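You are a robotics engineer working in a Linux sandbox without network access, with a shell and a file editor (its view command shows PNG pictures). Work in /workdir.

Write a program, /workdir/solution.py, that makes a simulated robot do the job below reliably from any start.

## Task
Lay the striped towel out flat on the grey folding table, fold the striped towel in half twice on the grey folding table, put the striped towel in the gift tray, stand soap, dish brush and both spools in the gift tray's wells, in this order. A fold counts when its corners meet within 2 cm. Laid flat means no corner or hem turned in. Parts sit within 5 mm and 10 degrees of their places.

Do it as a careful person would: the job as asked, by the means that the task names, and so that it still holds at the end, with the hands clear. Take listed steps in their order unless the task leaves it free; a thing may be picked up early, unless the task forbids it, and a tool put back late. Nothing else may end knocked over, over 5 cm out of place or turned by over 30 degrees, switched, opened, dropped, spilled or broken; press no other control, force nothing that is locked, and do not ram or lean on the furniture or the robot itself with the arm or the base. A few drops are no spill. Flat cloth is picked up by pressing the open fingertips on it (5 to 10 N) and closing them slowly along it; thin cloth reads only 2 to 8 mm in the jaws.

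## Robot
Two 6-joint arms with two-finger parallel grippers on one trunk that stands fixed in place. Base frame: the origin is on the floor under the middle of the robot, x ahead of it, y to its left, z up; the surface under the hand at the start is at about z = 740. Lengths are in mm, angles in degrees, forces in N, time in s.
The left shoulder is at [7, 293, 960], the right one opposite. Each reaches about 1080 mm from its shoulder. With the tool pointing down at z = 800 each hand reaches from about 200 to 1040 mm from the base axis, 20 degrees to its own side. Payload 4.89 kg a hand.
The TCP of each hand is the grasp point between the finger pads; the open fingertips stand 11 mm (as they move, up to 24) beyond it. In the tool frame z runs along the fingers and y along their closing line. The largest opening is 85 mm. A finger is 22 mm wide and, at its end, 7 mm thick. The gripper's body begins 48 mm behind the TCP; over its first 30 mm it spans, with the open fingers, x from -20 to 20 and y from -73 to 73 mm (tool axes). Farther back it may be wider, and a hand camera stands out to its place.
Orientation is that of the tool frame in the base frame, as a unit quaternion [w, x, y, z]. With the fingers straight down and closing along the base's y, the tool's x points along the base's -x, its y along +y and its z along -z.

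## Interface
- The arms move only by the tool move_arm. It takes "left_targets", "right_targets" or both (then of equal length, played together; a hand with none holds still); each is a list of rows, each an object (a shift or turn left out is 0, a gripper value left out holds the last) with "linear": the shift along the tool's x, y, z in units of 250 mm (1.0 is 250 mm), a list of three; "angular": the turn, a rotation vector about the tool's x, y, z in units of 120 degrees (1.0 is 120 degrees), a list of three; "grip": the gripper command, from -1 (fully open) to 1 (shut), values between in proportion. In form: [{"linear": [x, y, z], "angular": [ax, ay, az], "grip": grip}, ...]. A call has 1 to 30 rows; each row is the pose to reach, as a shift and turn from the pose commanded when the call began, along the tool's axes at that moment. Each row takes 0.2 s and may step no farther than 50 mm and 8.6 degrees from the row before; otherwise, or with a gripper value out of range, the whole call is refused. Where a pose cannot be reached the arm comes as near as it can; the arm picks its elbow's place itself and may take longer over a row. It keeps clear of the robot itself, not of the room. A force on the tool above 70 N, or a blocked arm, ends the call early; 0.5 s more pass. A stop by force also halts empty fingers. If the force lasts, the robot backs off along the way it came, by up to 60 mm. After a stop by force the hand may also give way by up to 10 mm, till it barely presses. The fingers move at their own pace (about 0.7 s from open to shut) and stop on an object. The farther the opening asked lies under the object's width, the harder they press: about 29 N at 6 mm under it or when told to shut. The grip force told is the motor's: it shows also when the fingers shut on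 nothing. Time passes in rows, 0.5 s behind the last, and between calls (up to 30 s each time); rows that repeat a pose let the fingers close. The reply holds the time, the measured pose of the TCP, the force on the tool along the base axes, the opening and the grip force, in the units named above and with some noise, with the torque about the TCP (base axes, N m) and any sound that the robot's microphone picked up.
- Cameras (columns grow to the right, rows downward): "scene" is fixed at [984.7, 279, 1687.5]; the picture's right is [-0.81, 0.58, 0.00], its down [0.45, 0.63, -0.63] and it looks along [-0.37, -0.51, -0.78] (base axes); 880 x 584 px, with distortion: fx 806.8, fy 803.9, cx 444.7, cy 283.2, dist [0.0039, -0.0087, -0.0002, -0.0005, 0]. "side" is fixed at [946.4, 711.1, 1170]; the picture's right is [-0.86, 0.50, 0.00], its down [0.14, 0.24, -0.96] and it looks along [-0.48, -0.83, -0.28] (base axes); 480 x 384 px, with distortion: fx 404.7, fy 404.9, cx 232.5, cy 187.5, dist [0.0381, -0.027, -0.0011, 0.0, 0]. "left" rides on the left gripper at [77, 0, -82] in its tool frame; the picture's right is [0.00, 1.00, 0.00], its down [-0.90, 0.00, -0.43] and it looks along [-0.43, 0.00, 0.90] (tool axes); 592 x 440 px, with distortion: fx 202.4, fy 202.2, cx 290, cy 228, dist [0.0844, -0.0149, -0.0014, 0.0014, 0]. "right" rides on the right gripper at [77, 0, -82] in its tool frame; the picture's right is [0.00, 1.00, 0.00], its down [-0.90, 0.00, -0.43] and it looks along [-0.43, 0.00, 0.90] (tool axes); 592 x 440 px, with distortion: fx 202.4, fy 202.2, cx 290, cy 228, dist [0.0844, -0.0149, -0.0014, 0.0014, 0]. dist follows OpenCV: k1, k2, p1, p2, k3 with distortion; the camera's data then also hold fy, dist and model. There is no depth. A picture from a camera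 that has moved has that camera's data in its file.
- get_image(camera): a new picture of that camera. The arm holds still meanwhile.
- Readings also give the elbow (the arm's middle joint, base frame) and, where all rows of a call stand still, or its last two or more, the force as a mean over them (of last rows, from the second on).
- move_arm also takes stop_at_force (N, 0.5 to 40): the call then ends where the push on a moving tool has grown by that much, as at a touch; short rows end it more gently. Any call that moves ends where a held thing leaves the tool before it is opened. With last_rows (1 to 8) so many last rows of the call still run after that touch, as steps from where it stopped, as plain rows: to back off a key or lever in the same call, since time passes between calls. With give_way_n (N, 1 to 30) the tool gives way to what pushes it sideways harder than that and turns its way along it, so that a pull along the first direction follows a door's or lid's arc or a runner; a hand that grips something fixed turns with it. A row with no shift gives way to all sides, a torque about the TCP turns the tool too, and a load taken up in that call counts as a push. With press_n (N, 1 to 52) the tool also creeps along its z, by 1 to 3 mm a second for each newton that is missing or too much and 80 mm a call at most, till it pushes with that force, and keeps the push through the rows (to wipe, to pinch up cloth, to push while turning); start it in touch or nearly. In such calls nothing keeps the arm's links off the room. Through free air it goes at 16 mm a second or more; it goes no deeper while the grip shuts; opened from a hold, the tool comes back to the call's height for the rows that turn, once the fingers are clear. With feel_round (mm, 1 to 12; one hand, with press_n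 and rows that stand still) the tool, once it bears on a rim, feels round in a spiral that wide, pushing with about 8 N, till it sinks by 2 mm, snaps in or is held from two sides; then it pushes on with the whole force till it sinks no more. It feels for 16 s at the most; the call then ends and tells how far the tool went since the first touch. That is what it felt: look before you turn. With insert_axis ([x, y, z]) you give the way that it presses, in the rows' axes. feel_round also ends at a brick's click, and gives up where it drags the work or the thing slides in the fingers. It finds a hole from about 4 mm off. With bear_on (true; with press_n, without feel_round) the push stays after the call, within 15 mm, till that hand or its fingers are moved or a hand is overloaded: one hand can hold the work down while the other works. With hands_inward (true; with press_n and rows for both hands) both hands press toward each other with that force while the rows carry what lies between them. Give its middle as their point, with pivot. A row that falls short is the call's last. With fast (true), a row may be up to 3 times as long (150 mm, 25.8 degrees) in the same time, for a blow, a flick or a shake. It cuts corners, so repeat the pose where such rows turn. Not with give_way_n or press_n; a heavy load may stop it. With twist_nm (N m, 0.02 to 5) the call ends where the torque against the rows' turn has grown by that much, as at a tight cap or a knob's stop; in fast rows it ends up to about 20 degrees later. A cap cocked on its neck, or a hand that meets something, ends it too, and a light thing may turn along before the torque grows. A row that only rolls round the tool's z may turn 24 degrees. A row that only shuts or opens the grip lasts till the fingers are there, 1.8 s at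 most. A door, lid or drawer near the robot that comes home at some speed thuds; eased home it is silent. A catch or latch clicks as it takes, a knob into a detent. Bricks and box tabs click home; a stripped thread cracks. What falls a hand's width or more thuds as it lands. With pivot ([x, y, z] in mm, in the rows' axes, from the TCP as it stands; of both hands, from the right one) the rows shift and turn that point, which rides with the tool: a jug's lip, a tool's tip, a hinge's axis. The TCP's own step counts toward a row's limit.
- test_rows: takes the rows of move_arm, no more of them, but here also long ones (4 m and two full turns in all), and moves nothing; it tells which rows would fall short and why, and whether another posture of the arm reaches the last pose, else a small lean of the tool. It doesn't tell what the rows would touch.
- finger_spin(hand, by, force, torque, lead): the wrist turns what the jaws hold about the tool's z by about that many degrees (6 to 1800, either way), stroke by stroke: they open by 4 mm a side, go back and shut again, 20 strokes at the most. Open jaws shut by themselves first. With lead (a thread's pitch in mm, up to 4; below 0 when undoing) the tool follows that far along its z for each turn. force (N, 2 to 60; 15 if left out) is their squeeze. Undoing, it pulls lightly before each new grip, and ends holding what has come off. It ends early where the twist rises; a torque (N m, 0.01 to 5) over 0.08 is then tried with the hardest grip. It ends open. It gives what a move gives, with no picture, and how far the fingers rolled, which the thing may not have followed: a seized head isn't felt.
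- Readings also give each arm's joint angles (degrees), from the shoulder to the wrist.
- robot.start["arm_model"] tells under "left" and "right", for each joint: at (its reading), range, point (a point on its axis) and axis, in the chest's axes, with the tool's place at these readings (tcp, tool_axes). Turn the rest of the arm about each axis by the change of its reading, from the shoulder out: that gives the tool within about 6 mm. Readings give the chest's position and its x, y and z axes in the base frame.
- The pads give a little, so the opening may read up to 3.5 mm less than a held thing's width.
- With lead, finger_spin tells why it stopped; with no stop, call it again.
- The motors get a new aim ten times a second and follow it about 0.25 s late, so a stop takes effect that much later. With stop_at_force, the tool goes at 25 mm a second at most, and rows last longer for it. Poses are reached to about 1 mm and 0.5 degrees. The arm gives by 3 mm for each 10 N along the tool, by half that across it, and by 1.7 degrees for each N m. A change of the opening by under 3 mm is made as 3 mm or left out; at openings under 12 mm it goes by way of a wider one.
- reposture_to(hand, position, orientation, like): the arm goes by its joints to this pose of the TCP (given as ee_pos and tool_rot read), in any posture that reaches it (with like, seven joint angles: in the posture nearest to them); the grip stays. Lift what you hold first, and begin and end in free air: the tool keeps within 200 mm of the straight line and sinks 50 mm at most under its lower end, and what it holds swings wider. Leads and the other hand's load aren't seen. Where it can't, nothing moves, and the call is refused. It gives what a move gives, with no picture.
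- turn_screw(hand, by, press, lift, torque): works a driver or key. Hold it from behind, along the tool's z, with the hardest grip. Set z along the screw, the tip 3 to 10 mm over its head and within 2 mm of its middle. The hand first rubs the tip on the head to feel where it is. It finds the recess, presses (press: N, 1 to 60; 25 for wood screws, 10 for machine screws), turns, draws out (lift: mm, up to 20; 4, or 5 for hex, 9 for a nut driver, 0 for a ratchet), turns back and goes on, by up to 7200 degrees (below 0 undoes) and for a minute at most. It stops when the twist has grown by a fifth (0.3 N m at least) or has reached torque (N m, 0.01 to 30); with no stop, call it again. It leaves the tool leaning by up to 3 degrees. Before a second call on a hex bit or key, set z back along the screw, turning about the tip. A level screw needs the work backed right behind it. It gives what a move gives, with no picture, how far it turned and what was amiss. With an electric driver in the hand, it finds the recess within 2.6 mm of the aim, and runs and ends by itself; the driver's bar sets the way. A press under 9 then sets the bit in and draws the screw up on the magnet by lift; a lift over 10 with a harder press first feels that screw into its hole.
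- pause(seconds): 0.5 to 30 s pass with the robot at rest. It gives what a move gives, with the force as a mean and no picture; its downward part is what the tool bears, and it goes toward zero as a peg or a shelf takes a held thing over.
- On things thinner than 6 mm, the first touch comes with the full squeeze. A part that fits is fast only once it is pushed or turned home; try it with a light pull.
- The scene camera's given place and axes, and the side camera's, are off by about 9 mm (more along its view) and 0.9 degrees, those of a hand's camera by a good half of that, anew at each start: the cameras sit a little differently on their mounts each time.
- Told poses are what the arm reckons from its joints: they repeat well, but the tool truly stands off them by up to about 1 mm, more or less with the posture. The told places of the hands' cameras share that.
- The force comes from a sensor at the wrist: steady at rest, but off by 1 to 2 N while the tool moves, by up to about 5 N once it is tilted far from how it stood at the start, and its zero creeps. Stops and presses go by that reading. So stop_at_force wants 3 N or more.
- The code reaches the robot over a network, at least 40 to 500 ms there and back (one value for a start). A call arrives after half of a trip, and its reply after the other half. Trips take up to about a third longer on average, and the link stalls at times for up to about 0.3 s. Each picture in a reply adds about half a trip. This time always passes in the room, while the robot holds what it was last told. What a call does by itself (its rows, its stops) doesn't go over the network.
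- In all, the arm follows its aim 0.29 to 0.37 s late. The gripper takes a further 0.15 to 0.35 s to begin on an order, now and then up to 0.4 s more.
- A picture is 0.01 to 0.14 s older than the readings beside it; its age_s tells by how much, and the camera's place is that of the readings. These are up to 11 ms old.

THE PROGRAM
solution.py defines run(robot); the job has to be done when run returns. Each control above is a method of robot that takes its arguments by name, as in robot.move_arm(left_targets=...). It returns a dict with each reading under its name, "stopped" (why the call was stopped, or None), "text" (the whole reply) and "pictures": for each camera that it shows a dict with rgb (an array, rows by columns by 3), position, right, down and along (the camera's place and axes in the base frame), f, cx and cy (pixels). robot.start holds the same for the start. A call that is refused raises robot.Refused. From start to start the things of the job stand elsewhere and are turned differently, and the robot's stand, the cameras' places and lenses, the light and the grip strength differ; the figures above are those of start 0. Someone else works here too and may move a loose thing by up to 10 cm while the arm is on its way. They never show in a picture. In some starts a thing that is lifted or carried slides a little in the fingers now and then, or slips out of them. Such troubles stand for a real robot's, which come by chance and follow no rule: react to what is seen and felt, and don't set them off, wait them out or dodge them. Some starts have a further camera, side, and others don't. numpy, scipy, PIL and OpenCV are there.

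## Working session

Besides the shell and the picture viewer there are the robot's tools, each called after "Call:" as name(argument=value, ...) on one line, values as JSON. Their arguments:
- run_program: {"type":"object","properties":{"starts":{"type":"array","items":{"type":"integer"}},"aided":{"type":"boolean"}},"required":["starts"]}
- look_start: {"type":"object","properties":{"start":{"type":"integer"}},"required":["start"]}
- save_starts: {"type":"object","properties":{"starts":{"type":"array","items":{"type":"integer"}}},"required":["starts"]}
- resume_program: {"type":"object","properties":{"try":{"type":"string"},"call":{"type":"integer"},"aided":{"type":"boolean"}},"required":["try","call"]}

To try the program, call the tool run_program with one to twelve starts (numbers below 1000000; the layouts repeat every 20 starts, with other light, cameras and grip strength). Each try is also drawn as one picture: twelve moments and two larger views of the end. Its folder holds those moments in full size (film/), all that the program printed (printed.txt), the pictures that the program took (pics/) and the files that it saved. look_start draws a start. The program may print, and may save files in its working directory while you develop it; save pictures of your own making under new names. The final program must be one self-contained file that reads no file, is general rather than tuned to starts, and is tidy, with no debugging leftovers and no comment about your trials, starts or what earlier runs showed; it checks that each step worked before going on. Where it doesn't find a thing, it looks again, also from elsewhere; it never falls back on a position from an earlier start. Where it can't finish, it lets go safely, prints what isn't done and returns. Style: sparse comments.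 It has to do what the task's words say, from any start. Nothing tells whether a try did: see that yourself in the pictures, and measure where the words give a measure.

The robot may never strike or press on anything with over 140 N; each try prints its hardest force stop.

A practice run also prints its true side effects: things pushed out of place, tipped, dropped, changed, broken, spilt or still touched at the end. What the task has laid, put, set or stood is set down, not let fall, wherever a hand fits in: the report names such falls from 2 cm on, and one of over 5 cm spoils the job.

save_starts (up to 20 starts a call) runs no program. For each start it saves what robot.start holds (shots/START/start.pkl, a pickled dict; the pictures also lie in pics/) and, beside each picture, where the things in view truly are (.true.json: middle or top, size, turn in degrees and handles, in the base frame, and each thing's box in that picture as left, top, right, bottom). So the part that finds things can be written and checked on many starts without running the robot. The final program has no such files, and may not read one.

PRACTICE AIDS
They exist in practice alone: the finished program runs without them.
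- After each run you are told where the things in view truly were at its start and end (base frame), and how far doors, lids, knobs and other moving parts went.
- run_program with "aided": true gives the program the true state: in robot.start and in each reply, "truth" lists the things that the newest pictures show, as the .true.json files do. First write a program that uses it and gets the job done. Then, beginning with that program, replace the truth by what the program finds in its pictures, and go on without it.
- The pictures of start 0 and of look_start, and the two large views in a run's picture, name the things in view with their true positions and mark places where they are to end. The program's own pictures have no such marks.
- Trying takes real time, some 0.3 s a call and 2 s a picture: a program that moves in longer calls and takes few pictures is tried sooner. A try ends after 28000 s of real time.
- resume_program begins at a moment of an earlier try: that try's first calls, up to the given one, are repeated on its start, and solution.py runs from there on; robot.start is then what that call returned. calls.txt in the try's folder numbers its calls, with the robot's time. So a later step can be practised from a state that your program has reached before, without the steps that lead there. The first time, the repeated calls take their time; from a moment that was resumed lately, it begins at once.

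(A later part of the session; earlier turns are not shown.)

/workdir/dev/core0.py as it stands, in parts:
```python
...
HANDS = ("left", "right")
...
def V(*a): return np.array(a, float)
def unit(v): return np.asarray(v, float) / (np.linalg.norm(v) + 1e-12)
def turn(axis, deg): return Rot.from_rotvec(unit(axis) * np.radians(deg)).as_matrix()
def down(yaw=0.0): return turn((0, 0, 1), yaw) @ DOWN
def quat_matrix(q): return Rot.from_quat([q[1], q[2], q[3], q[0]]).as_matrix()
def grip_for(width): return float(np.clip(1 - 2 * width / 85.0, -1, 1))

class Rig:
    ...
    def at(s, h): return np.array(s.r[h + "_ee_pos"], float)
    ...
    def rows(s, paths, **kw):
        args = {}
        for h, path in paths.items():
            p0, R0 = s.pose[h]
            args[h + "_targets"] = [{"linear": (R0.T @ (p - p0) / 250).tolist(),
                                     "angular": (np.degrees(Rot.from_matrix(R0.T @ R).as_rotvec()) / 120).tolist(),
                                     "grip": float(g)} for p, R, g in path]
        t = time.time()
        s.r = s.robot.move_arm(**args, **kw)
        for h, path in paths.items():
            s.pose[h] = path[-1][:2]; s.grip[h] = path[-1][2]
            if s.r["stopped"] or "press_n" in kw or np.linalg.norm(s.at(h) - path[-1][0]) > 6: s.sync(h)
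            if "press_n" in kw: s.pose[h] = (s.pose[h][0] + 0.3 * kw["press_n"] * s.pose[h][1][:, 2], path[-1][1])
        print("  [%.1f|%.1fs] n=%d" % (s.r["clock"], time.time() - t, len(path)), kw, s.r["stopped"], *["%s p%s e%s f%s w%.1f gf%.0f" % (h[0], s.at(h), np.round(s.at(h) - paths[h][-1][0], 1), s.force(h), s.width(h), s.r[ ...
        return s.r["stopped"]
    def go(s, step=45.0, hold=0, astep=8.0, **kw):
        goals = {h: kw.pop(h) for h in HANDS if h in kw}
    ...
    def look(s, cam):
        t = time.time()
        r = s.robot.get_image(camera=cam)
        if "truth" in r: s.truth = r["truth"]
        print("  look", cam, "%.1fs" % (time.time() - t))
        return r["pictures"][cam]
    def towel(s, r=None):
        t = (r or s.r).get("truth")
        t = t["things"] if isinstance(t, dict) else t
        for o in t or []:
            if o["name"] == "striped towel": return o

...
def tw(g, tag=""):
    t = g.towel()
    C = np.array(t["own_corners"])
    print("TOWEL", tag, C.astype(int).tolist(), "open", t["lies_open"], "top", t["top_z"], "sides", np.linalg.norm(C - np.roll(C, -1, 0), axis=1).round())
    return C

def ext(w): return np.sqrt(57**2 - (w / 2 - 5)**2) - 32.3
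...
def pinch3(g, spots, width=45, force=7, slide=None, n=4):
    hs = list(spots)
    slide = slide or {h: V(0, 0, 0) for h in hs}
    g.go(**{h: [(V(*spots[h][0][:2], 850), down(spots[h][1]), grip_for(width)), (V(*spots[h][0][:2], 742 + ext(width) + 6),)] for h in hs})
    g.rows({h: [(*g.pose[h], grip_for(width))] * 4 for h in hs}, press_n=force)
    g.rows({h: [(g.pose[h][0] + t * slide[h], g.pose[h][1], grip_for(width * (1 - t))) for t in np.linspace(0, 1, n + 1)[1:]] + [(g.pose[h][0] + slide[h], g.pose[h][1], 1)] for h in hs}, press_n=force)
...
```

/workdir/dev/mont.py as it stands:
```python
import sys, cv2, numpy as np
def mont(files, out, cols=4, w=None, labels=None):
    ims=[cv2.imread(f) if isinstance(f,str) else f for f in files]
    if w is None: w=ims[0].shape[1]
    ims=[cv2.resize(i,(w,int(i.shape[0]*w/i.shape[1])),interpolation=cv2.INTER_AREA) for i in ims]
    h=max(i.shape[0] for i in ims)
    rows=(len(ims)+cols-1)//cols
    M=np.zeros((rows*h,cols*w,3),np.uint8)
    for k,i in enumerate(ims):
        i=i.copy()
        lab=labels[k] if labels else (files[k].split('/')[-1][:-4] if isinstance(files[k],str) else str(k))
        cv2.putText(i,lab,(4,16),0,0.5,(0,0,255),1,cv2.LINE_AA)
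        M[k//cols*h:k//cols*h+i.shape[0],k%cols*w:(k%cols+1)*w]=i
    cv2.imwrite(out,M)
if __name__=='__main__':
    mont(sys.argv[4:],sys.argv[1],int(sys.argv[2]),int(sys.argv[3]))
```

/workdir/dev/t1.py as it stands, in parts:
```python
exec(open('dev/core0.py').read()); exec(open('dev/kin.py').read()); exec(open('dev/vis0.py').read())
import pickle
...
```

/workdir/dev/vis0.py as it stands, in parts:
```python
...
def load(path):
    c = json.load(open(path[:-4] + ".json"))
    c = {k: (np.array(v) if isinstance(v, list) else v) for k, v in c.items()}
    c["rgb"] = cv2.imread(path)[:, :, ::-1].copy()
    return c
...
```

View /workdir/view/a.png

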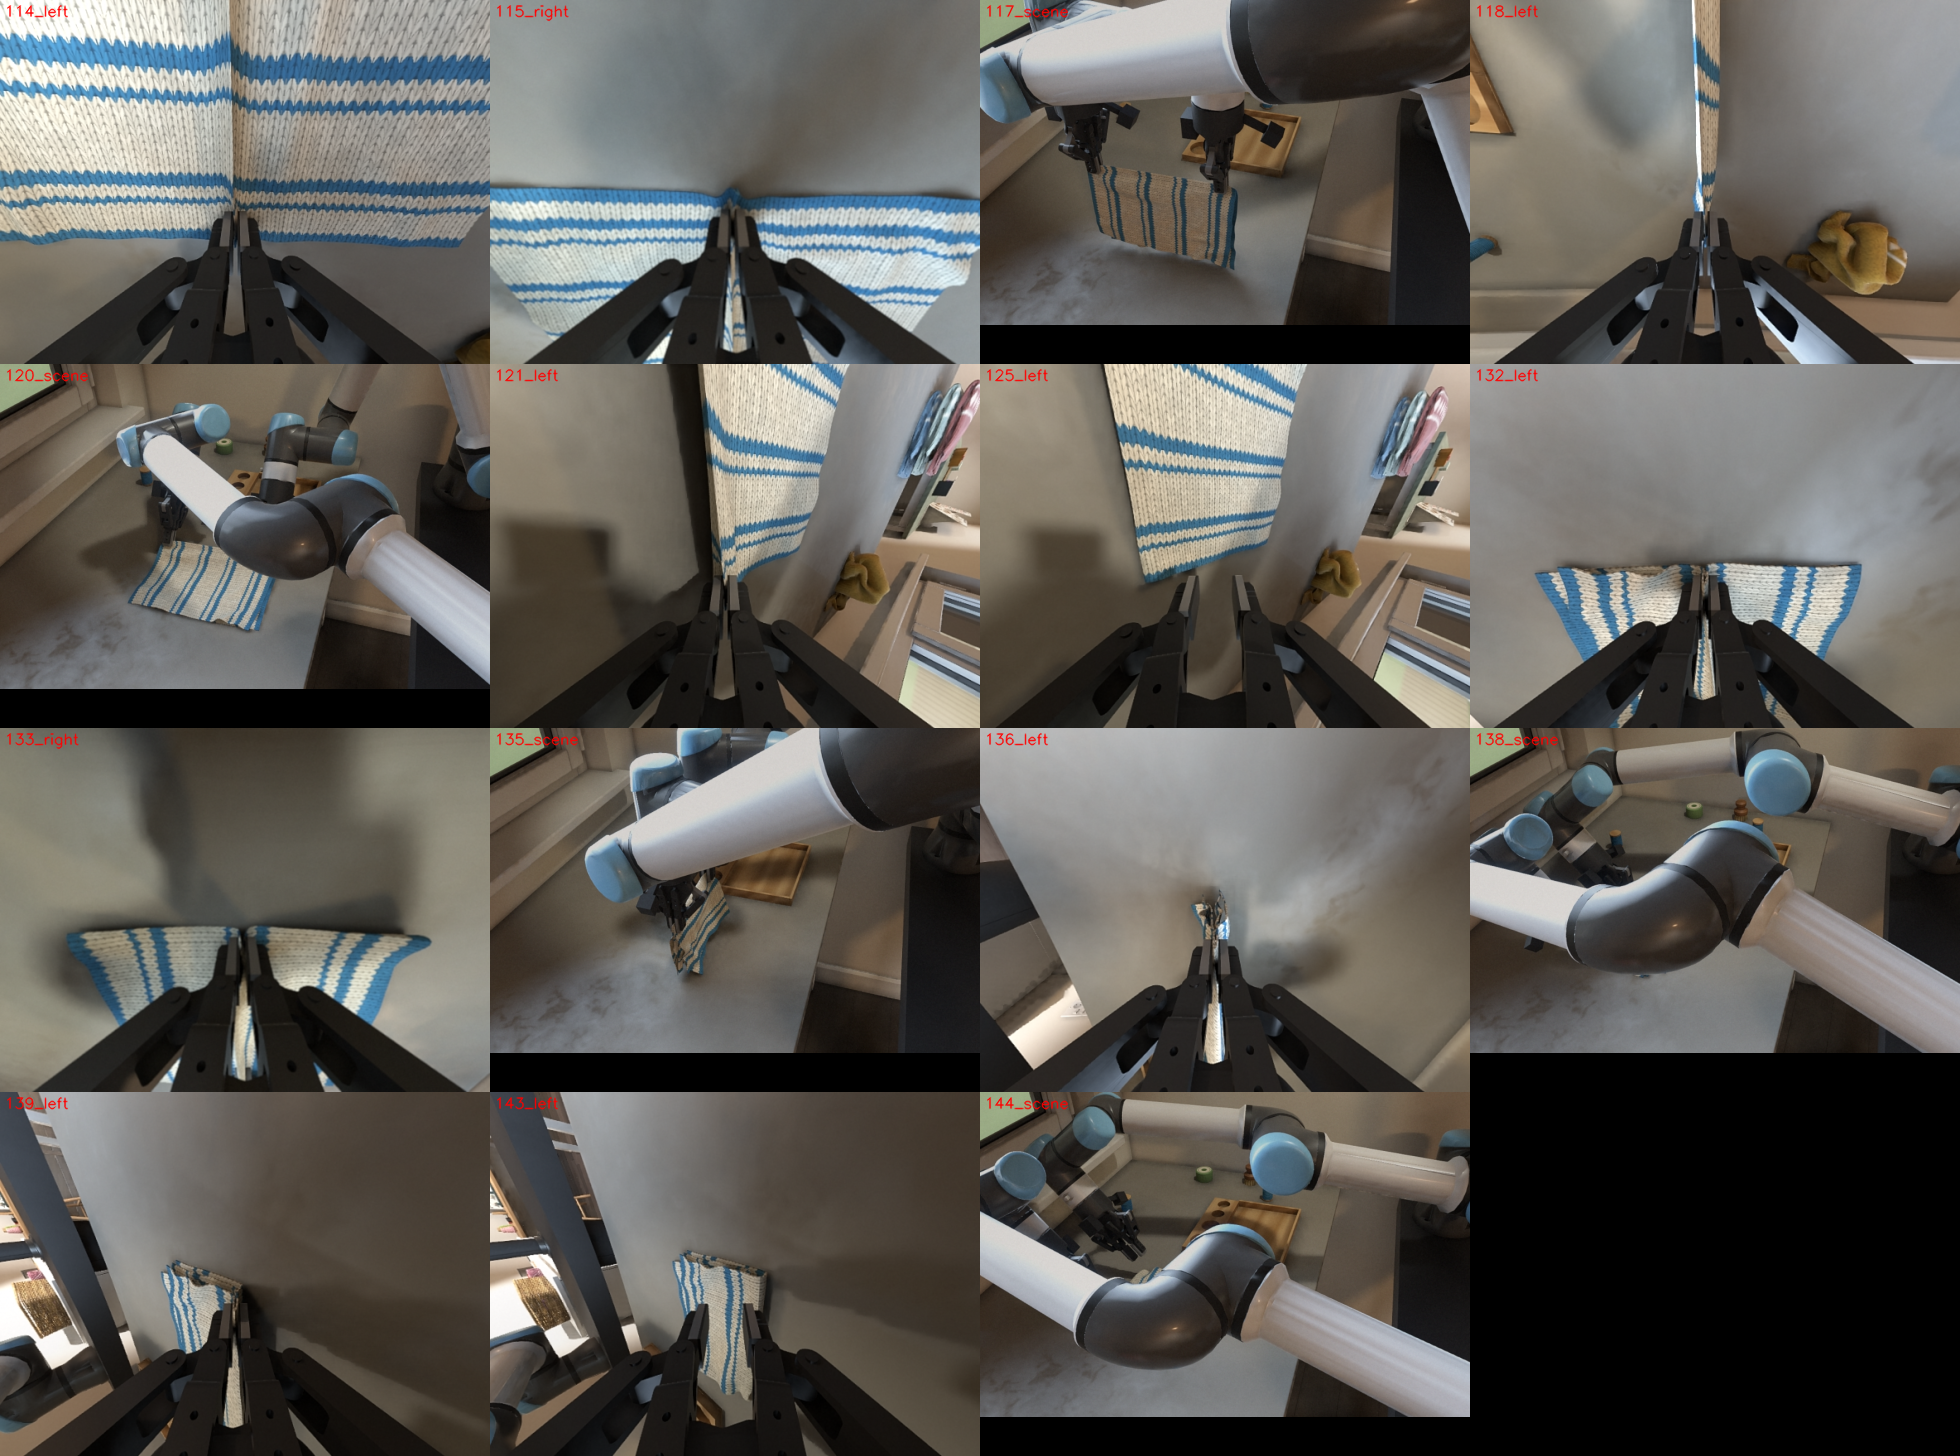

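```bash
cd /workdir; sed -n 1,100p runs/009_start2/calls.txt | tail -36 | paste - - - -; sed -n 1,24p runs/009_start2/printed.txt | cut -c1-200
python3 - <<'E'
s=open('dev/core0.py').read()
s=s.replace('''        return s.r["stopped"]
    def go''','''        if any(np.linalg.norm(s.at(h) - paths[h][-1][0]) > 15 for h in paths) and not s.r["stopped"]: print("SHORT", s.r["text"].split("chest position")[0][-300:], s.r["text"].split("chest axes")[1][60:])
        return s.r["stopped"]
    def go''')
s+='''
def variant(n):
    import os
    k = 0
    while True:
        try:
            os.close(os.open("/workdir/dev/var/%d" % k, os.O_CREAT | os.O_EXCL)); print("VARIANT", k % n); return k % n
        except FileExistsError: k += 1
'''
open('dev/core0.py','w').write(s)
E
mkdir -p dev/var; chmod 777 dev/var
```

```text
65 146.9 s get_image	66 150.8 s move_arm	67 151.1 s get_image	68 154.1 s move_arm
69 155.9 s move_arm	70 159.0 s move_arm	71 159.3 s get_image	72 159.7 s get_image
73 162.2 s move_arm	74 163.8 s move_arm	75 166.2 s move_arm	76 166.4 s get_image
77 166.8 s get_image	78 170.3 s move_arm	79 170.6 s get_image	80 172.2 s move_arm
81 175.4 s move_arm	82 177.3 s move_arm	83 179.1 s move_arm	84 183.4 s move_arm
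85 183.8 s get_image	86 184.3 s get_image	87 187.0 s move_arm	88 187.3 s get_image
89 187.7 s get_image	90 191.8 s move_arm	91 192.1 s get_image	92 192.5 s get_image
93 194.6 s move_arm	94 195.9 s move_arm	95 197.2 s move_arm	96 197.6 s get_image
97 201.3 s move_arm	98 203.3 s move_arm	99 205.0 s move_arm	100 214.6 s move_arm
TOWEL  [[697, 310, 741], [709, -75, 741], [447, -94, 741], [442, 300, 741]] open 0.98 top 751.0 sides [385. 263. 394. 255.]
  [172.2|1.1s] n=3 {} None l p[703.9 117.6 949. ] e[ 0.9  0.1 -1. ] f[ 0.3 -0.2  0.1] w84.8 gf0
  [175.4|1.6s] n=10 {} None r p[446.1 103.2 949.7] e[ 1.6  0.2 -0.3] f[-0.4 -1.1 -0.9] w55.2 gf0
  [177.3|1.4s] n=5 {} None l p[688.7 117.  768.8] e[ 0.7  0.3 -0.3] f[ 0.4 -0.2 -0.7] w50.0 gf0 r p[460.6 103.5 768.6] e[ 1.1 -0.3 -0.5] f[-0.3 -0.2 -0.3] w50.4 gf0
  [179.1|2.7s] n=4 {'press_n': 7} None l p[689.  116.7 761.5] e[ 1.   0.  -7.6] f[-1.   0.8  9.5] w50.8 gf2 r p[460.7 103.8 761.4] e[ 1.2 -0.  -7.7] f[-1.5 -2.1  6.7] w51.2 gf1
  [183.4|10.4s] n=7 {'press_n': 7} None l p[688.5 116.7 764.8] e[-0.5 -0.   5.4] f[-1.1 -1.9  6.5] w2.7 gf5 r p[461.4 104.2 764.9] e[0.7 0.4 5.6] f[ 1.3 -0.8  6.1] w2.1 gf30
  look left 2.6s
  look right 1.9s
  [187.0|7.3s] n=8 {} None l p[688.  117.3 956.8] e[-0.5  0.6 -0.2] f[-1.3 -0.5 -0.5] w2.7 gf6 r p[461.5 103.4 955.8] e[ 0.1 -0.8 -1.2] f[ 0.1 -0.3 -1. ] w2.1 gf29
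TOWEL  [[713, 110, 768], [695, 108, 756], [438, 108, 749], [456, 117, 750]] open 0.07 top 948.0 sides [ 22. 257.  20. 258.]
  look scene 2.0s
  look left 1.5s
  [191.8|12.5s] n=17 {} None l p[697.3 -71.5 785.1] e[-3.3 27.9 12.7] f[-1.   0.1  0.1] w2.7 gf5 r p[471.3 -92.9 779.2] e[-2.2 19.   6.8] f[-2.1  0.  -0.9] w2.1 gf30
TOWEL  [[712, 104, 741], [697, 101, 741], [436, 95, 741], [454, 103, 744]] open 0.47 top 778.0 sides [ 15. 261.  20. 258.]
  look scene 1.9s
  look left 2.0s
  [194.6|3.9s] n=2 {} None l p[697.3 -71.5 785.1] e[0. 0. 0.] f[-0.1  0.4  0.1] w24.8 gf0 r p[470.3 -93.1 779.4] e[-1.  -0.2  0.2] f[-3.6 -0.7 -0.6] w25.2 gf0
  [195.9|2.8s] n=9 {} None l p[696.8 -72.9 786. ] e[  -5.2   51.  -100. ] f[ 0.   0.6 -0.3] w24.8 gf0 r p[ 471.6 -107.   787.7] e[ -3.3  29.4 -98.3] f[-3.6 -1.2 -0.3] w25.2 gf0
TOWEL  [[711, 102, 741], [697, 101, 741], [436, 95, 741], [454, 103, 744]] open 0.5 top 779.0 sides [ 14. 261.  20. 257.]
  [197.2|2.6s] n=9 {} None l p[695.2 -70.9 823. ] e[  95.2 -190.9 -177. ] f[-0.4  0.4 -0.4] w24.8 gf0 r p[ 471.1 -107.9  861.8] e[  21.1  192.1 -138.2] f[-3.3 -2.2 -1.3] w25.2 gf0
  look left 1.2s
TOWEL  [[711, 102, 741], [697, 101, 741], [436, 95, 741], [454, 103, 744]] open 0.51 top 755.0 sides [ 14. 261.  20. 257.]
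  [201.3|2.5s] n=13 {} None l p[574.6  99.9 950.7] e[ 0.1 -0.3  0.7] f[ 0.4  0.3 -0.4] w84.8 gf0 r p[576.4 -99.6 950.6] e[-0.   0.1  0.6] f[ 0.  -0.4 -0.7] w25.2 gf0
  [203.3|1.5s] n=5 {} None l p[574.8  84.8 767.9] e[ 0.2 -0.5  1. ] f[-0.1  0.6 -0.1] w60.9 gf0 r p[576.8 -76.4 768.3] e[0.6 1.3 1.4] f[-0.1 -0.9 -0.6] w60.1 gf0
```

```bash
cd /workdir; cat > dev/e1.py <<'E'
def run(robot):
    g = Rig(robot)
    k = variant(10)
    C = tw(g)[:, :2]
    a = C.mean(0); u = unit(C[0] + C[1] - C[2] - C[3]); v = V(-u[1], u[0]); yaw = np.degrees(np.arctan2(u[1], u[0]))
    if k == 0:
        g.go(left=[(V(570, 200, 850), None, 1), V(570, 200, 770)])
        g.rows({"left": [(*g.pose["left"], 1)] * 4}, press_n=10)
        for i in range(2): g.rows({"left": [(g.pose["left"][0] + V(3 * j, 0, 0), g.pose["left"][1], 1) for j in range(1, 5)]}, press_n=10)
        g.go(left=[V(570, 200, 790), V(680, 80, 790), V(680, 80, 772)])
        g.rows({"left": [(*g.pose["left"], 1)] * 4}, press_n=10)
        for i in range(2):
            g.rows({"left": [(g.pose["left"][0] + V(-3 * j, 0, 0), g.pose["left"][1], 1) for j in range(1, 5)]}, press_n=10)
            tw(g)
        return
    width, force, inset = [None, (60, 4, 22), (60, 12, 22), (40, 7, 22), (80, 7, 22)][k]
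    spots = {"left": (a - inset * v, yaw - 90), "right": (a - 178 * v, yaw + 90)}
    g.go(**{h: (V(*spots[h][0], 742 + ext(width) + 8), down(spots[h][1]), grip_for(width)) for h in HANDS})
    g.rows({h: [(*g.pose[h], grip_for(width))] * 4 for h in HANDS}, press_n=force)
    tw(g)
    for ws in ([0.9, 0.8, 0.7], [0.6, 0.5, 0.4], [0.25, 0]):
        g.rows({h: [(*g.pose[h], grip_for(width * w)) for w in ws] for h in HANDS}, press_n=force)
        tw(g)
    g.look("left")
    g.go(**{h: g.at(h) + V(0, 0, 150) for h in HANDS}, step=25)
    tw(g)
E
cat dev/core0.py dev/e1.py > solution.py; rm -f dev/var/*
```

```text
(no output)
```

Call:
resume_program(try="009_start2", call=97, aided=true)

```text
start 2: the program ran to its end; ended at 217 s after 8 calls; force stops 0; side effects: towel is still touched; picture: runs/010_start2/film.png
truly, at the start (base frame, mm): striped towel middle [537.0, 15.0, 762.0], its own corners [[460.0, 127.0, 741.0], [566.0, 61.0, 741.0], [478.0, -38.0, 756.0], [626.0, 54.0, 742.0]], 22% lying open; grey folding table top [688.0, 53.0, 740.0], turned -90.0 degrees; gift tray top [508.0, -312.0, 745.0], turned -90.0 degrees; round soap middle [749.0, -568.0, 757.0], turned 105.0 degrees; dish brush middle [601.0, -586.0, 771.0], turned -84.0 degrees; yarn spool middle [527.0, -500.0, 765.0], turned -33.0 degrees; yarn spool middle [894.0, -323.0, 765.0], turned -30.0 degrees; gift tray middle [542.0, -312.0, 752.0], turned -90.0 degrees
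truly, at the end (base frame, mm): striped towel middle [573.0, 7.0, 743.0], its own corners [[690.0, 102.0, 744.0], [676.0, 102.0, 741.0], [436.0, 95.0, 741.0], [454.0, 103.0, 744.0]], 49% lying open; grey folding table top [688.0, 53.0, 740.0], turned -90.0 degrees; gift tray top [508.0, -312.0, 745.0], turned -90.0 degrees; round soap middle [749.0, -568.0, 757.0], turned 105.0 degrees; dish brush middle [601.0, -586.0, 771.0], turned -84.0 degrees; yarn spool middle [527.0, -500.0, 765.0], turned -33.0 degrees; yarn spool middle [894.0, -323.0, 765.0], turned -30.0 degrees; gift tray middle [542.0, -312.0, 752.0], turned -90.0 degrees; yellow baby jumper middle [878.0, 429.0, 765.0], its own corners (two of the hem, then the upper outer ends) [[836.0, 500.0, 742.0], [943.0, 319.0, 745.0], [929.0, 458.0, 744.0], [920.0, 457.0, 741.0]], the middle of its top edge [915.0, 486.0, 755.0], 21% lying open
VARIANT 0
TOWEL  [[711, 102, 741], [697, 101, 741], [436, 95, 741], [454, 103, 744]] open 0.51 top 755.0 sides [ 14. 261.  20. 257.]
  [203.6|1.3s] n=6 {} None l p[569.8 199.5 770. ] e[-0.2 -0.5  0. ] f[ 0.4 -0.2 -0.2] w0.0 gf22
  [205.3|1.1s] n=4 {'press_n': 10} None l p[569.9 199.6 763.4] e[-0.1 -0.4 -6.6] f[-4.   1.2 15.2] w0.0 gf22
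  [207.2|1.9s] n=4 {'press_n': 10} None l p[580.7 199.5 763.2] e[-1.2 -0.1  2.8] f[-6.8  0.2 12.2] w0.0 gf23
  [208.9|1.2s] n=4 {'press_n': 10} None l p[592.7 199.5 763.3] e[ 0.  -0.   3.1] f[-6.9 -0.9 11.9] w0.0 gf22
  [211.1|1.8s] n=6 {} None l p[681.1  80.1 771.5] e[ 1.1  0.1 -0.5] f[ 0.1  0.1 -0.6] w0.0 gf22
  [212.9|3.7s] n=4 {'press_n': 10} None l p[681.9  79.8 765.6] e[ 1.9 -0.2 -6.4] f[-2.9  1.5 14.8] w0.0 gf22
  [214.7|4.3s] n=4 {'press_n': 10} None l p[671.9  79.8 765.5] e[ 2.  -0.   2.9] f[4.  0.4 9.8] w0.0 gf23
TOWEL  [[703, 102, 744], [688, 102, 741], [436, 95, 741], [454, 103, 744]] open 0.5 top 758.0 sides [ 15. 252.  20. 249.]
  [216.4|5.2s] n=4 {'press_n': 10} None l p[659.5  79.9 765.5] e[-0.4  0.1  3. ] f[3.  0.1 9. ] w0.0 gf22
TOWEL  [[690, 102, 744], [676, 102, 741], [436, 95, 741], [454, 103, 744]] open 0.49 top 764.0 sides [ 14. 240.  20. 236.]
```

```bash
ls /workdir/dev/var
```

```text
0
```

Call:
resume_program(try="009_start2", call=97, aided=true)

```text
start 2: the program ran to its end; ended at 221 s after 7 calls; force stops 0; side effects: towel is still touched; picture: runs/011_start2/film.png
truly, at the start (base frame, mm): striped towel middle [537.0, 15.0, 762.0], its own corners [[460.0, 127.0, 741.0], [566.0, 61.0, 741.0], [478.0, -38.0, 756.0], [626.0, 54.0, 742.0]], 22% lying open; grey folding table top [688.0, 53.0, 740.0], turned -90.0 degrees; gift tray top [508.0, -312.0, 745.0], turned -90.0 degrees; round soap middle [749.0, -568.0, 757.0], turned 105.0 degrees; dish brush middle [601.0, -586.0, 771.0], turned -84.0 degrees; yarn spool middle [527.0, -500.0, 765.0], turned -33.0 degrees; yarn spool middle [894.0, -323.0, 765.0], turned -30.0 degrees; gift tray middle [542.0, -312.0, 752.0], turned -90.0 degrees
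truly, at the end (base frame, mm): striped towel middle [573.0, 7.0, 846.0], its own corners [[577.0, 108.0, 795.0], [584.0, 95.0, 780.0], [556.0, 92.0, 774.0], [559.0, 101.0, 795.0]], 9% lying open; grey folding table top [688.0, 53.0, 740.0], turned -90.0 degrees; gift tray top [508.0, -312.0, 745.0], turned -90.0 degrees; dish brush middle [601.0, -586.0, 771.0], turned -84.0 degrees; yarn spool middle [527.0, -500.0, 765.0], turned -33.0 degrees; yarn spool middle [894.0, -323.0, 765.0], turned -30.0 degrees; gift tray middle [542.0, -312.0, 752.0], turned -90.0 degrees
VARIANT 1
TOWEL  [[711, 102, 741], [697, 101, 741], [436, 95, 741], [454, 103, 744]] open 0.51 top 755.0 sides [ 14. 261.  20. 257.]
  [203.3|1.8s] n=5 {} None l p[574.9  77.6 769.4] e[ 0.2 -0.7  0.5] f[-0.1  0.7 -0.1] w60.5 gf0 r p[575.8 -77.  768.5] e[-0.4  0.7 -0.4] f[-0.2 -0.8 -0.8] w60.5 gf0
  [205.0|3.0s] n=4 {'press_n': 4} None l p[574.8  77.6 763.1] e[ 0.1 -0.7 -5.8] f[ 0.  -0.2 -0.3] w60.5 gf0 r p[575.8 -76.9 762.3] e[-0.4  0.8 -6.6] f[ 0.2 -1.4  0. ] w60.9 gf0
TOWEL  [[711, 102, 741], [697, 101, 741], [436, 95, 741], [454, 103, 744]] open 0.51 top 756.0 sides [ 14. 261.  20. 257.]
  [208.7|9.5s] n=3 {'press_n': 4} None l p[575.4  77.7 764.2] e[0.6 0.1 2.3] f[0.2 0.6 4.2] w40.7 gf2 r p[576.2 -76.6 763.6] e[0.4 0.3 2.5] f[ 0.1 -0.6  3.5] w40.7 gf0
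TOWEL  [[705, 102, 741], [693, 103, 741], [442, 95, 741], [461, 103, 744]] open 0.48 top 757.0 sides [ 12. 251.  21. 244.]
  [211.4|8.0s] n=3 {'press_n': 4} None l p[575.4  77.6 765.7] e[-0.  -0.1  2.7] f[ 0.  -0.8  5.1] w22.5 gf1 r p[576.1 -76.7 765.2] e[-0.1 -0.1  2.8] f[-1.6 -1.3  5.1] w22.9 gf1
TOWEL  [[696, 102, 741], [684, 103, 741], [452, 95, 741], [470, 103, 744]] open 0.45 top 764.0 sides [ 12. 232.  20. 226.]
  [217.9|23.5s] n=2 {'press_n': 4} None l p[575.1  77.  766.3] e[-0.3 -0.6  1.8] f[ 0.2 -2.6  3.8] w3.6 gf30 r p[576.4 -76.2 765.5] e[0.3 0.5 1.5] f[0.2 2.4 3.8] w4.4 gf4
TOWEL  [[677, 107, 741], [680, 102, 741], [459, 97, 741], [477, 103, 745]] open 0.41 top 766.0 sides [  6. 221.  19. 200.]
  look left 1.8s
  [220.7|8.8s] n=7 {} None l p[574.9  78.2 915.3] e[-0.2  1.2 -1. ] f[ 0.3 -2.7 -0.8] w3.6 gf30 r p[576.3 -77.4 914.5] e[-0.1 -1.2 -1. ] f[-0.1  1.4 -0.6] w4.4 gf4
TOWEL  [[573, 107, 796], [580, 95, 780], [561, 93, 773], [563, 101, 796]] open 0.09 top 913.0 sides [21. 20. 24. 12.]
```

Call:
resume_program(try="009_start2", call=97, aided=true)

```text
start 2: the program ran to its end; ended at 220 s after 7 calls; force stops 0; side effects: towel is still touched; picture: runs/012_start2/film.png
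truly, at the start (base frame, mm): striped towel middle [537.0, 15.0, 762.0], its own corners [[460.0, 127.0, 741.0], [566.0, 61.0, 741.0], [478.0, -38.0, 756.0], [626.0, 54.0, 742.0]], 22% lying open; grey folding table top [688.0, 53.0, 740.0], turned -90.0 degrees; gift tray top [508.0, -312.0, 745.0], turned -90.0 degrees; round soap middle [749.0, -568.0, 757.0], turned 105.0 degrees; dish brush middle [601.0, -586.0, 771.0], turned -84.0 degrees; yarn spool middle [527.0, -500.0, 765.0], turned -33.0 degrees; yarn spool middle [894.0, -323.0, 765.0], turned -30.0 degrees; gift tray middle [542.0, -312.0, 752.0], turned -90.0 degrees
truly, at the end (base frame, mm): striped towel middle [570.0, 8.0, 848.0], its own corners [[577.0, 101.0, 785.0], [577.0, 96.0, 785.0], [559.0, 103.0, 789.0], [547.0, 103.0, 801.0]], 10% lying open; grey folding table top [688.0, 53.0, 740.0], turned -90.0 degrees; gift tray top [508.0, -312.0, 745.0], turned -90.0 degrees; dish brush middle [601.0, -586.0, 771.0], turned -84.0 degrees; yarn spool middle [527.0, -500.0, 765.0], turned -33.0 degrees; yarn spool middle [894.0, -323.0, 765.0], turned -30.0 degrees; gift tray middle [542.0, -312.0, 752.0], turned -90.0 degrees
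VARIANT 2
TOWEL  [[711, 102, 741], [697, 101, 741], [436, 95, 741], [454, 103, 744]] open 0.51 top 755.0 sides [ 14. 261.  20. 257.]
  [203.3|2.5s] n=5 {} None l p[574.9  77.6 769.4] e[ 0.2 -0.7  0.5] f[-0.1  0.7 -0.1] w60.5 gf0 r p[575.8 -77.  768.5] e[-0.4  0.7 -0.4] f[-0.2 -0.8 -0.8] w60.5 gf0
  [205.7|7.0s] n=4 {'press_n': 12} None l p[575.7  77.1 759.4] e[ 1.  -1.2 -9.5] f[-0.5 -1.2 15.3] w62.8 gf4 r p[576.7 -77.  760.1] e[ 0.5  0.7 -8.8] f[-2.3 -3.  19.2] w58.8 gf6
TOWEL  [[710, 103, 741], [697, 102, 741], [439, 96, 741], [458, 104, 744]] open 0.5 top 756.0 sides [ 13. 258.  21. 252.]
  [208.1|9.5s] n=3 {'press_n': 12} None l p[575.6  77.  763.8] e[-0.1 -0.1  8. ] f[-0.2  0.1 13. ] w41.2 gf3 r p[576.6 -76.4 763.3] e[-0.1  0.6  6.8] f[-0.6  0.4 13.5] w41.6 gf4
TOWEL  [[702, 104, 741], [690, 103, 741], [446, 96, 741], [464, 104, 744]] open 0.47 top 762.0 sides [ 12. 244.  20. 238.]
  [210.0|8.5s] n=3 {'press_n': 12} None l p[575.1  77.4 765.5] e[-0.5  0.4  5.3] f[-1.3 -1.3 13.5] w23.5 gf5 r p[576.5 -76.3 765. ] e[-0.1  0.1  5.3] f[-0.9  0.  13.9] w22.9 gf2
TOWEL  [[693, 103, 741], [682, 104, 741], [455, 96, 741], [474, 103, 744]] open 0.44 top 768.0 sides [ 11. 227.  20. 219.]
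  [216.8|28.1s] n=2 {'press_n': 12} None l p[576.3  76.8 765.8] e[ 1.2 -0.6  3.9] f[ 0.  -0.2 13.3] w4.0 gf29 r p[577.1 -76.2 765.2] e[0.6 0.1 3.8] f[ 0.4 -0.3 12. ] w4.8 gf6
TOWEL  [[684, 102, 742], [680, 101, 741], [472, 102, 741], [490, 105, 743]] open 0.4 top 768.0 sides [  4. 208.  18. 194.]
  look left 1.8s
  [219.6|13.0s] n=7 {} None l p[574.6  77.8 914.3] e[-1.7  1.  -1.5] f[ 0.  -2.1 -0.6] w3.6 gf30 r p[576.  -76.7 913.6] e[-1.1 -0.5 -1.6] f[-0.5  2.3 -1.7] w4.4 gf6
TOWEL  [[578, 101, 785], [578, 96, 785], [557, 103, 789], [556, 102, 801]] open 0.09 top 916.0 sides [ 5. 22. 12. 27.]
```

Call:
resume_program(try="009_start2", call=97, aided=true)

```text
start 2: the program ran to its end; ended at 223 s after 7 calls; force stops 0; side effects: towel is still touched; picture: runs/013_start2/film.png
truly, at the start (base frame, mm): striped towel middle [537.0, 15.0, 762.0], its own corners [[460.0, 127.0, 741.0], [566.0, 61.0, 741.0], [478.0, -38.0, 756.0], [626.0, 54.0, 742.0]], 22% lying open; grey folding table top [688.0, 53.0, 740.0], turned -90.0 degrees; gift tray top [508.0, -312.0, 745.0], turned -90.0 degrees; round soap middle [749.0, -568.0, 757.0], turned 105.0 degrees; dish brush middle [601.0, -586.0, 771.0], turned -84.0 degrees; yarn spool middle [527.0, -500.0, 765.0], turned -33.0 degrees; yarn spool middle [894.0, -323.0, 765.0], turned -30.0 degrees; gift tray middle [542.0, -312.0, 752.0], turned -90.0 degrees
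truly, at the end (base frame, mm): striped towel middle [576.0, 6.0, 834.0], its own corners [[572.0, 100.0, 775.0], [576.0, 91.0, 768.0], [560.0, 97.0, 766.0], [559.0, 105.0, 785.0]], 9% lying open; grey folding table top [688.0, 53.0, 740.0], turned -90.0 degrees; gift tray top [508.0, -312.0, 745.0], turned -90.0 degrees; dish brush middle [601.0, -586.0, 771.0], turned -84.0 degrees; yarn spool middle [527.0, -500.0, 765.0], turned -33.0 degrees; yarn spool middle [894.0, -323.0, 765.0], turned -30.0 degrees; gift tray middle [542.0, -312.0, 752.0], turned -90.0 degrees
VARIANT 3
TOWEL  [[711, 102, 741], [697, 101, 741], [436, 95, 741], [454, 103, 744]] open 0.51 top 755.0 sides [ 14. 261.  20. 257.]
  [203.1|1.8s] n=4 {} None l p[574.7  77.7 773.5] e[-0.  -0.6  0.8] f[ 0.6  0.2 -0.1] w40.3 gf0 r p[576.2 -77.  773.2] e[-0.   0.7  0.5] f[-0.5 -0.5 -0.2] w40.3 gf0
  [204.8|4.2s] n=4 {'press_n': 7} None l p[574.7  77.7 764.2] e[-0.  -0.6 -8.5] f[0.2 0.  3.4] w40.3 gf0 r p[576.1 -77.2 763.6] e[-0.1  0.5 -9.1] f[-1.  -1.7  5.9] w40.3 gf1
TOWEL  [[711, 102, 741], [697, 101, 741], [436, 95, 741], [454, 103, 744]] open 0.51 top 756.0 sides [ 14. 261.  20. 257.]
  [212.0|27.5s] n=3 {'press_n': 7} None l p[575.5  77.6 765.6] e[ 0.8 -0.1  3.5] f[ 1.  -1.5  7.6] w26.9 gf2 r p[577.2 -76.6 764.8] e[1.1 0.6 3.3] f[-0.1 -0.7  6.6] w27.3 gf1
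TOWEL  [[706, 102, 741], [693, 102, 741], [443, 95, 741], [461, 103, 744]] open 0.48 top 757.0 sides [ 13. 250.  20. 245.]
  [213.9|8.4s] n=3 {'press_n': 7} None l p[574.5  77.5 766.1] e[-1.  -0.1  2.6] f[-0.4 -1.4  6.8] w15.5 gf2 r p[576.3 -76.5 765.5] e[-0.9  0.1  2.8] f[-0.8 -1.3  6.7] w14.7 gf1
TOWEL  [[701, 102, 741], [693, 102, 741], [448, 96, 741], [467, 104, 744]] open 0.46 top 760.0 sides [  8. 245.  21. 234.]
  [220.5|25.2s] n=2 {'press_n': 7} None l p[574.8  77.4 766. ] e[ 0.3 -0.1  2. ] f[ 0.2 -1.7  6.3] w8.0 gf3 r p[577.  -76.2 765.2] e[0.7 0.3 1.8] f[-0.1 -0.3  8.4] w2.3 gf12
TOWEL  [[698, 101, 742], [693, 100, 741], [453, 98, 741], [471, 104, 744]] open 0.45 top 760.0 sides [  5. 240.  19. 227.]
  look left 1.8s
  [223.3|11.8s] n=7 {} None l p[574.6  77.9 915. ] e[-0.2  0.5 -1. ] f[ 0.6  0.3 -1.2] w3.6 gf25 r p[576.1 -77.5 913.9] e[-0.9 -1.3 -1.3] f[ 0.3  0.  -0.6] w2.3 gf12
TOWEL  [[572, 100, 775], [576, 91, 768], [558, 96, 766], [557, 104, 786]] open 0.08 top 907.0 sides [12. 19. 22. 19.]
```

Call:
resume_program(try="009_start2", call=97, aided=true)

```text
start 2: the program ran to its end; ended at 221 s after 7 calls; force stops 0; side effects: towel is still touched; picture: runs/014_start2/film.png
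truly, at the start (base frame, mm): striped towel middle [537.0, 15.0, 762.0], its own corners [[460.0, 127.0, 741.0], [566.0, 61.0, 741.0], [478.0, -38.0, 756.0], [626.0, 54.0, 742.0]], 22% lying open; grey folding table top [688.0, 53.0, 740.0], turned -90.0 degrees; gift tray top [508.0, -312.0, 745.0], turned -90.0 degrees; round soap middle [749.0, -568.0, 757.0], turned 105.0 degrees; dish brush middle [601.0, -586.0, 771.0], turned -84.0 degrees; yarn spool middle [527.0, -500.0, 765.0], turned -33.0 degrees; yarn spool middle [894.0, -323.0, 765.0], turned -30.0 degrees; gift tray middle [542.0, -312.0, 752.0], turned -90.0 degrees
truly, at the end (base frame, mm): striped towel middle [575.0, -9.0, 838.0], its own corners [[576.0, 89.0, 782.0], [585.0, 35.0, 741.0], [536.0, -8.0, 741.0], [561.0, 100.0, 802.0]], 10% lying open; grey folding table top [688.0, 53.0, 740.0], turned -90.0 degrees; gift tray top [508.0, -312.0, 745.0], turned -90.0 degrees; dish brush middle [601.0, -586.0, 771.0], turned -84.0 degrees; yarn spool middle [527.0, -500.0, 765.0], turned -33.0 degrees; yarn spool middle [894.0, -323.0, 765.0], turned -30.0 degrees; gift tray middle [542.0, -312.0, 752.0], turned -90.0 degrees
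VARIANT 4
TOWEL  [[711, 102, 741], [697, 101, 741], [436, 95, 741], [454, 103, 744]] open 0.51 top 755.0 sides [ 14. 261.  20. 257.]
  [203.3|1.8s] n=5 {} None l p[574.9  77.8 762.8] e[ 0.2 -0.5  0.1] f[-0.3  0.7 -0.1] w80.8 gf0 r p[575.9 -77.  762.8] e[-0.3  0.7  0.1] f[-0.2 -0.6 -0.7] w80.4 gf0
  [205.8|5.3s] n=4 {'press_n': 7} None l p[575.3  77.9 755.1] e[ 0.6 -0.4 -7.6] f[0.6 0.  1.3] w80.4 gf0 r p[575.9 -77.2 753.8] e[-0.3  0.5 -8.9] f[-0.7 -1.4  5.1] w80.8 gf2
TOWEL  [[710, 102, 741], [698, 102, 741], [437, 95, 741], [456, 103, 744]] open 0.51 top 755.0 sides [ 12. 261.  21. 254.]
  [209.4|10.2s] n=3 {'press_n': 7} None l p[575.8  77.6 761.3] e[ 0.5 -0.3  8.3] f[0.5 0.9 9.3] w56.1 gf2 r p[576.4 -76.6 761.1] e[0.5 0.6 9.4] f[-1.6  0.2  8.8] w55.2 gf3
TOWEL  [[698, 102, 741], [686, 102, 741], [452, 96, 741], [471, 104, 744]] open 0.45 top 766.0 sides [ 12. 234.  21. 227.]
  [211.8|7.2s] n=3 {'press_n': 7} None l p[575.1  77.3 765.2] e[-0.7 -0.3  6. ] f[-0.5 -1.2  7.9] w30.4 gf2 r p[576.  -76.7 764.7] e[-0.4 -0.1  5.7] f[-1.2  0.9  6.6] w31.3 gf1
TOWEL  [[686, 103, 741], [674, 103, 741], [463, 96, 741], [482, 104, 744]] open 0.42 top 773.0 sides [ 12. 211.  21. 204.]
  [218.5|27.3s] n=2 {'press_n': 7} None l p[575.1  77.4 766. ] e[-0.   0.1  2.9] f[-0.4 -1.1  6.9] w9.7 gf29 r p[576.5 -76.5 765.3] e[0.5 0.2 2.7] f[-0.3  0.1  6.2] w4.4 gf10
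TOWEL  [[678, 100, 741], [671, 100, 741], [467, 94, 741], [486, 101, 744]] open 0.38 top 776.0 sides [  7. 204.  20. 192.]
  look left 1.8s
  [221.3|10.3s] n=7 {} None l p[574.7  78.3 915. ] e[-0.4  0.9 -1. ] f[ 0.6 -0.3 -0.6] w9.2 gf30 r p[576.  -77.2 913.5] e[-0.5 -0.7 -1.8] f[-0.8 -0.4 -0.6] w4.4 gf10
TOWEL  [[579, 89, 782], [582, 41, 741], [537, 7, 741], [558, 101, 802]] open 0.11 top 922.0 sides [ 63.  56. 114.  31.]
```

```bash
cd /workdir; python3 dev/mont.py view/a.png 2 700 $(for r in 011 012 013 014; do ls runs/${r}_*/pics/*.png | tail -1; done)
```

```text
(no output)
```

View /workdir/view/a.png

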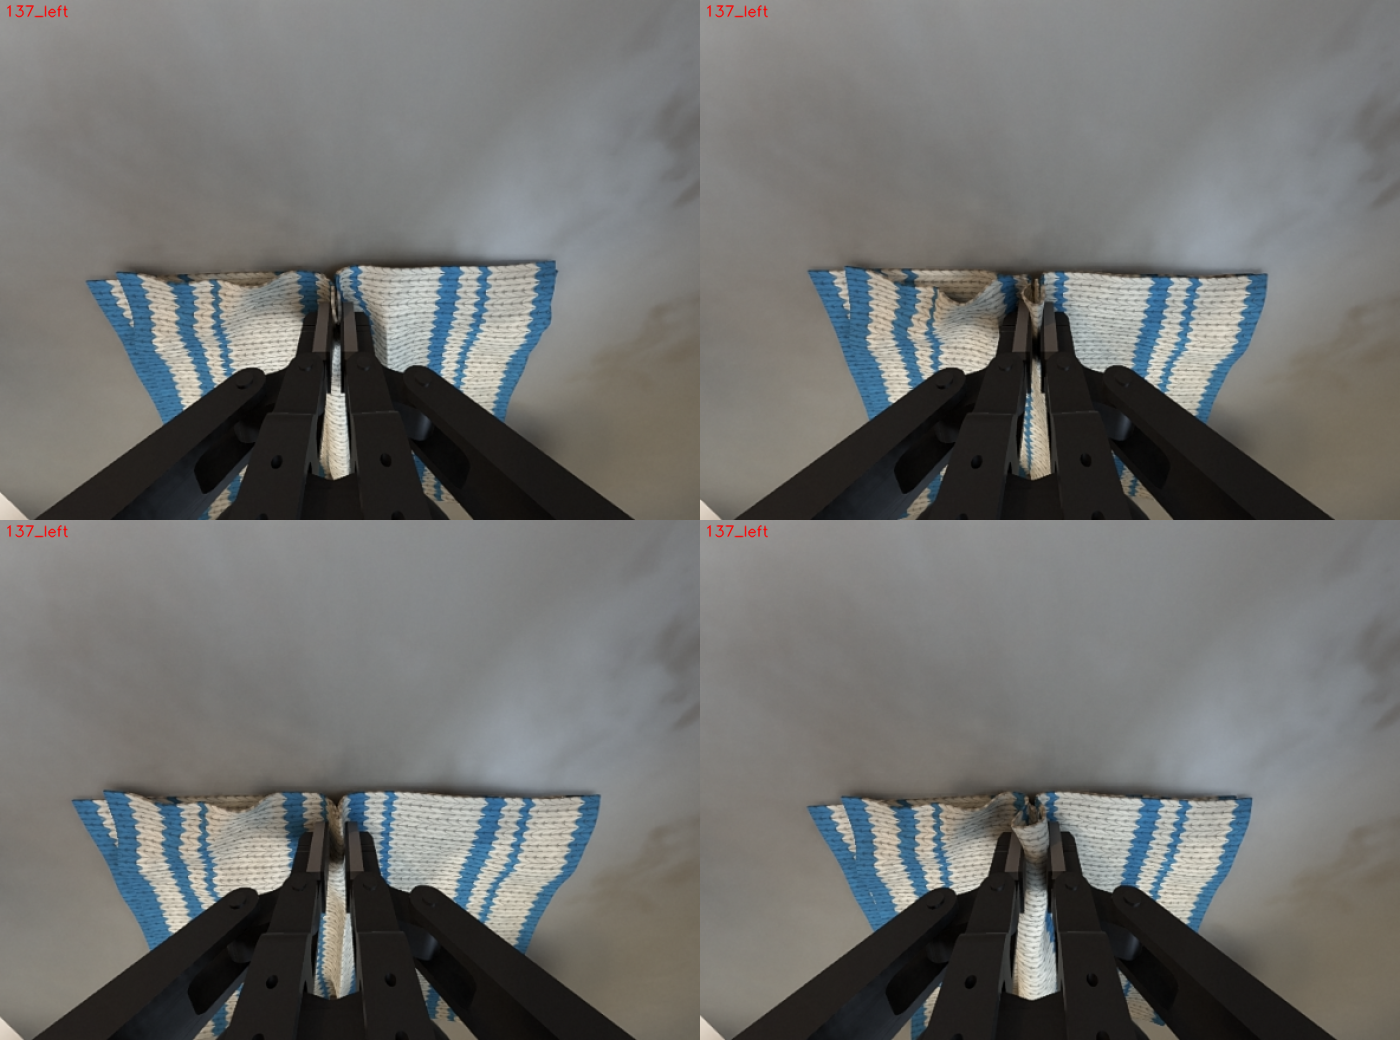

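```bash
cd /workdir; python3 - <<'E'
exec(open('dev/core0.py').read())
import pickle
for i in range(0,20,2):
    d=pickle.load(open(f'shots/{i}/start.pkl','rb'))
    for h in HANDS:
        c=d['pictures'][h]; R=quat_matrix(d[h+'_tool_rot'])
        print(i,h[0],R.T@(c['position']-d[h+'_ee_pos']),np.round(100*R.T@c['along']),np.round(100*R.T@c['right']),c['f'],c['cx'],c['cy'],c['rgb'].shape,np.round(c['dist'][:2]*100), end=' | ')
    print()
E
cat > dev/e1.py <<'E'
def view_pose(g, h, target, dist, yaw, lean):
    c = g.robot.start["pictures"][h]; R0 = quat_matrix(g.robot.start[h + "_tool_rot"])
    off = R0.T @ (c["position"] - g.robot.start[h + "_ee_pos"])
    R = down(yaw) @ turn((0, 1, 0), lean[0]) @ turn((1, 0, 0), lean[1])
    ray = R @ unit(V(-0.15, 0, 1))
    return (target - dist * ray - R @ off, R)
def run(robot):
    g = Rig(robot)
    C = tw(g); m = V(*g.towel()["centre"][:2], 750)
    park = {"left": (V(420, 380, 1020), down(0)), "right": (V(420, -330, 1020), down(0))}
    g.go(left=park["left"], right=park["right"])
    for h, s in (("right", 1), ("left", -1)):
        for dist, yaw, lean in [(300, 0, (0, 0)), (230, 10 * s, (-25, 0)), (250, 55 * s, (0, 20 * s)), (230, 100 * s, (-10, -15 * s)), (300, 50 * s, (15, 0))]:
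            g.go(**{h: view_pose(g, h, m, dist, yaw, lean)})
            g.look(h)
        g.go(**{h: park[h]})
    p = C[0, :2] + V(14, -32)
    g.go(left=(V(p[0], p[1], 900), down(0)))
    g.look("left")
    pinch3(g, {"left": (p, 0)}, 45, force=9, n=4)
    g.look("left")
    x = 560
    g.go(left=[V(p[0], p[1], 850), V(x, 40, 1230), V(x, -40, 1200), V(x, 10, 1120), V(x, 330, 800), V(x, 380, 790)], step=40)
    tw(g)
    g.go(right=(V(x + 20, 50, 990), down(0), -1))
    g.look("right")
    g.go(right=(V(x + 80, -20, 920), down(0), -1))
    g.look("right")
E
cat dev/core0.py dev/e1.py > solution.py
```

```text
0 l [ 77.8   0.2 -81.1] [-43.   0.  90.] [  0. 100.   0.] 202.4 290.0 228.0 (440, 592, 3) [ 8. -1.] | 0 r [ 76.4  -0.1 -81.4] [-43.   0.  90.] [  0. 100.  -0.] 202.4 290.0 228.0 (440, 592, 3) [ 8. -1.] | 
2 l [ 76.7  -1.  -81.1] [-43.  -0.  90.] [ -0. 100.   0.] 202.4 290.0 228.0 (440, 592, 3) [ 8. -1.] | 2 r [ 77.2   0.6 -81.3] [-43.  -0.  90.] [ -0. 100.   0.] 202.4 290.0 228.0 (440, 592, 3) [ 8. -1.] | 
4 l [ 77.4   0.4 -81.3] [-43.  -0.  90.] [  0. 100.   0.] 202.4 290.0 228.0 (440, 592, 3) [ 8. -1.] | 4 r [ 76.5  -0.1 -81.2] [-43.  -0.  90.] [ -0. 100.   0.] 202.4 290.0 228.0 (440, 592, 3) [ 8. -1.] | 
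6 l [ 77.7   0.  -81.5] [-43.   0.  90.] [  0. 100.   0.] 202.4 290.0 228.0 (440, 592, 3) [ 8. -1.] | 6 r [ 76.2  -0.1 -81.2] [-43.   0.  90.] [  0. 100.  -0.] 202.4 290.0 228.0 (440, 592, 3) [ 8. -1.] | 
8 l [ 77.7  -0.3 -81.4] [-43.  -0.  90.] [  0. 100.   0.] 202.4 290.0 228.0 (440, 592, 3) [ 8. -1.] | 8 r [ 76.4   0.  -81.2] [-43.  -0.  90.] [ -0. 100.   0.] 202.4 290.0 228.0 (440, 592, 3) [ 8. -1.] | 
10 l [ 76.3  -0.5 -81.2] [-43.   0.  90.] [ -0. 100.  -0.] 202.4 290.0 228.0 (440, 592, 3) [ 8. -1.] | 10 r [ 77.1   0.5 -81.6] [-43.   0.  90.] [ -0. 100.  -0.] 202.4 290.0 228.0 (440, 592, 3) [ 8. -1.] | 
12 l [ 77.8   0.1 -81.2] [-43.   0.  90.] [  0. 100.  -0.] 202.4 290.0 228.0 (440, 592, 3) [ 8. -1.] | 12 r [ 76.6  -0.3 -81.4] [-43.  -0.  90.] [  0. 100.   0.] 202.4 290.0 228.0 (440, 592, 3) [ 8. -1.] | 
14 l [ 76.2   0.6 -81.4] [-43.   0.  90.] [ -0. 100.  -0.] 202.4 290.0 228.0 (440, 592, 3) [ 8. -1.] | 14 r [ 77.2  -0.5 -81.1] [-43.  -0.  90.] [ -0. 100.  -0.] 202.4 290.0 228.0 (440, 592, 3) [ 8. -1.] | 
16 l [ 77.3  -1.1 -81.4] [-43.   0.  90.] [ -0. 100.  -0.] 202.4 290.0 228.0 (440, 592, 3) [ 8. -1.] | 16 r [ 76.5   0.6 -81.5] [-43.   0.  90.] [ -0. 100.  -0.] 202.4 290.0 228.0 (440, 592, 3) [ 8. -1.] | 
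18 l [ 77.6   0.1 -81.1] [-43.   0.  90.] [  0. 100.  -0.] 202.4 290.0 228.0 (440, 592, 3) [ 8. -1.] | 18 r [ 76.4  -0.1 -81. ] [-43.  -0.  90.] [ -0. 100.  -0.] 202.4 290.0 228.0 (440, 592, 3) [ 8. -1.] | 
```

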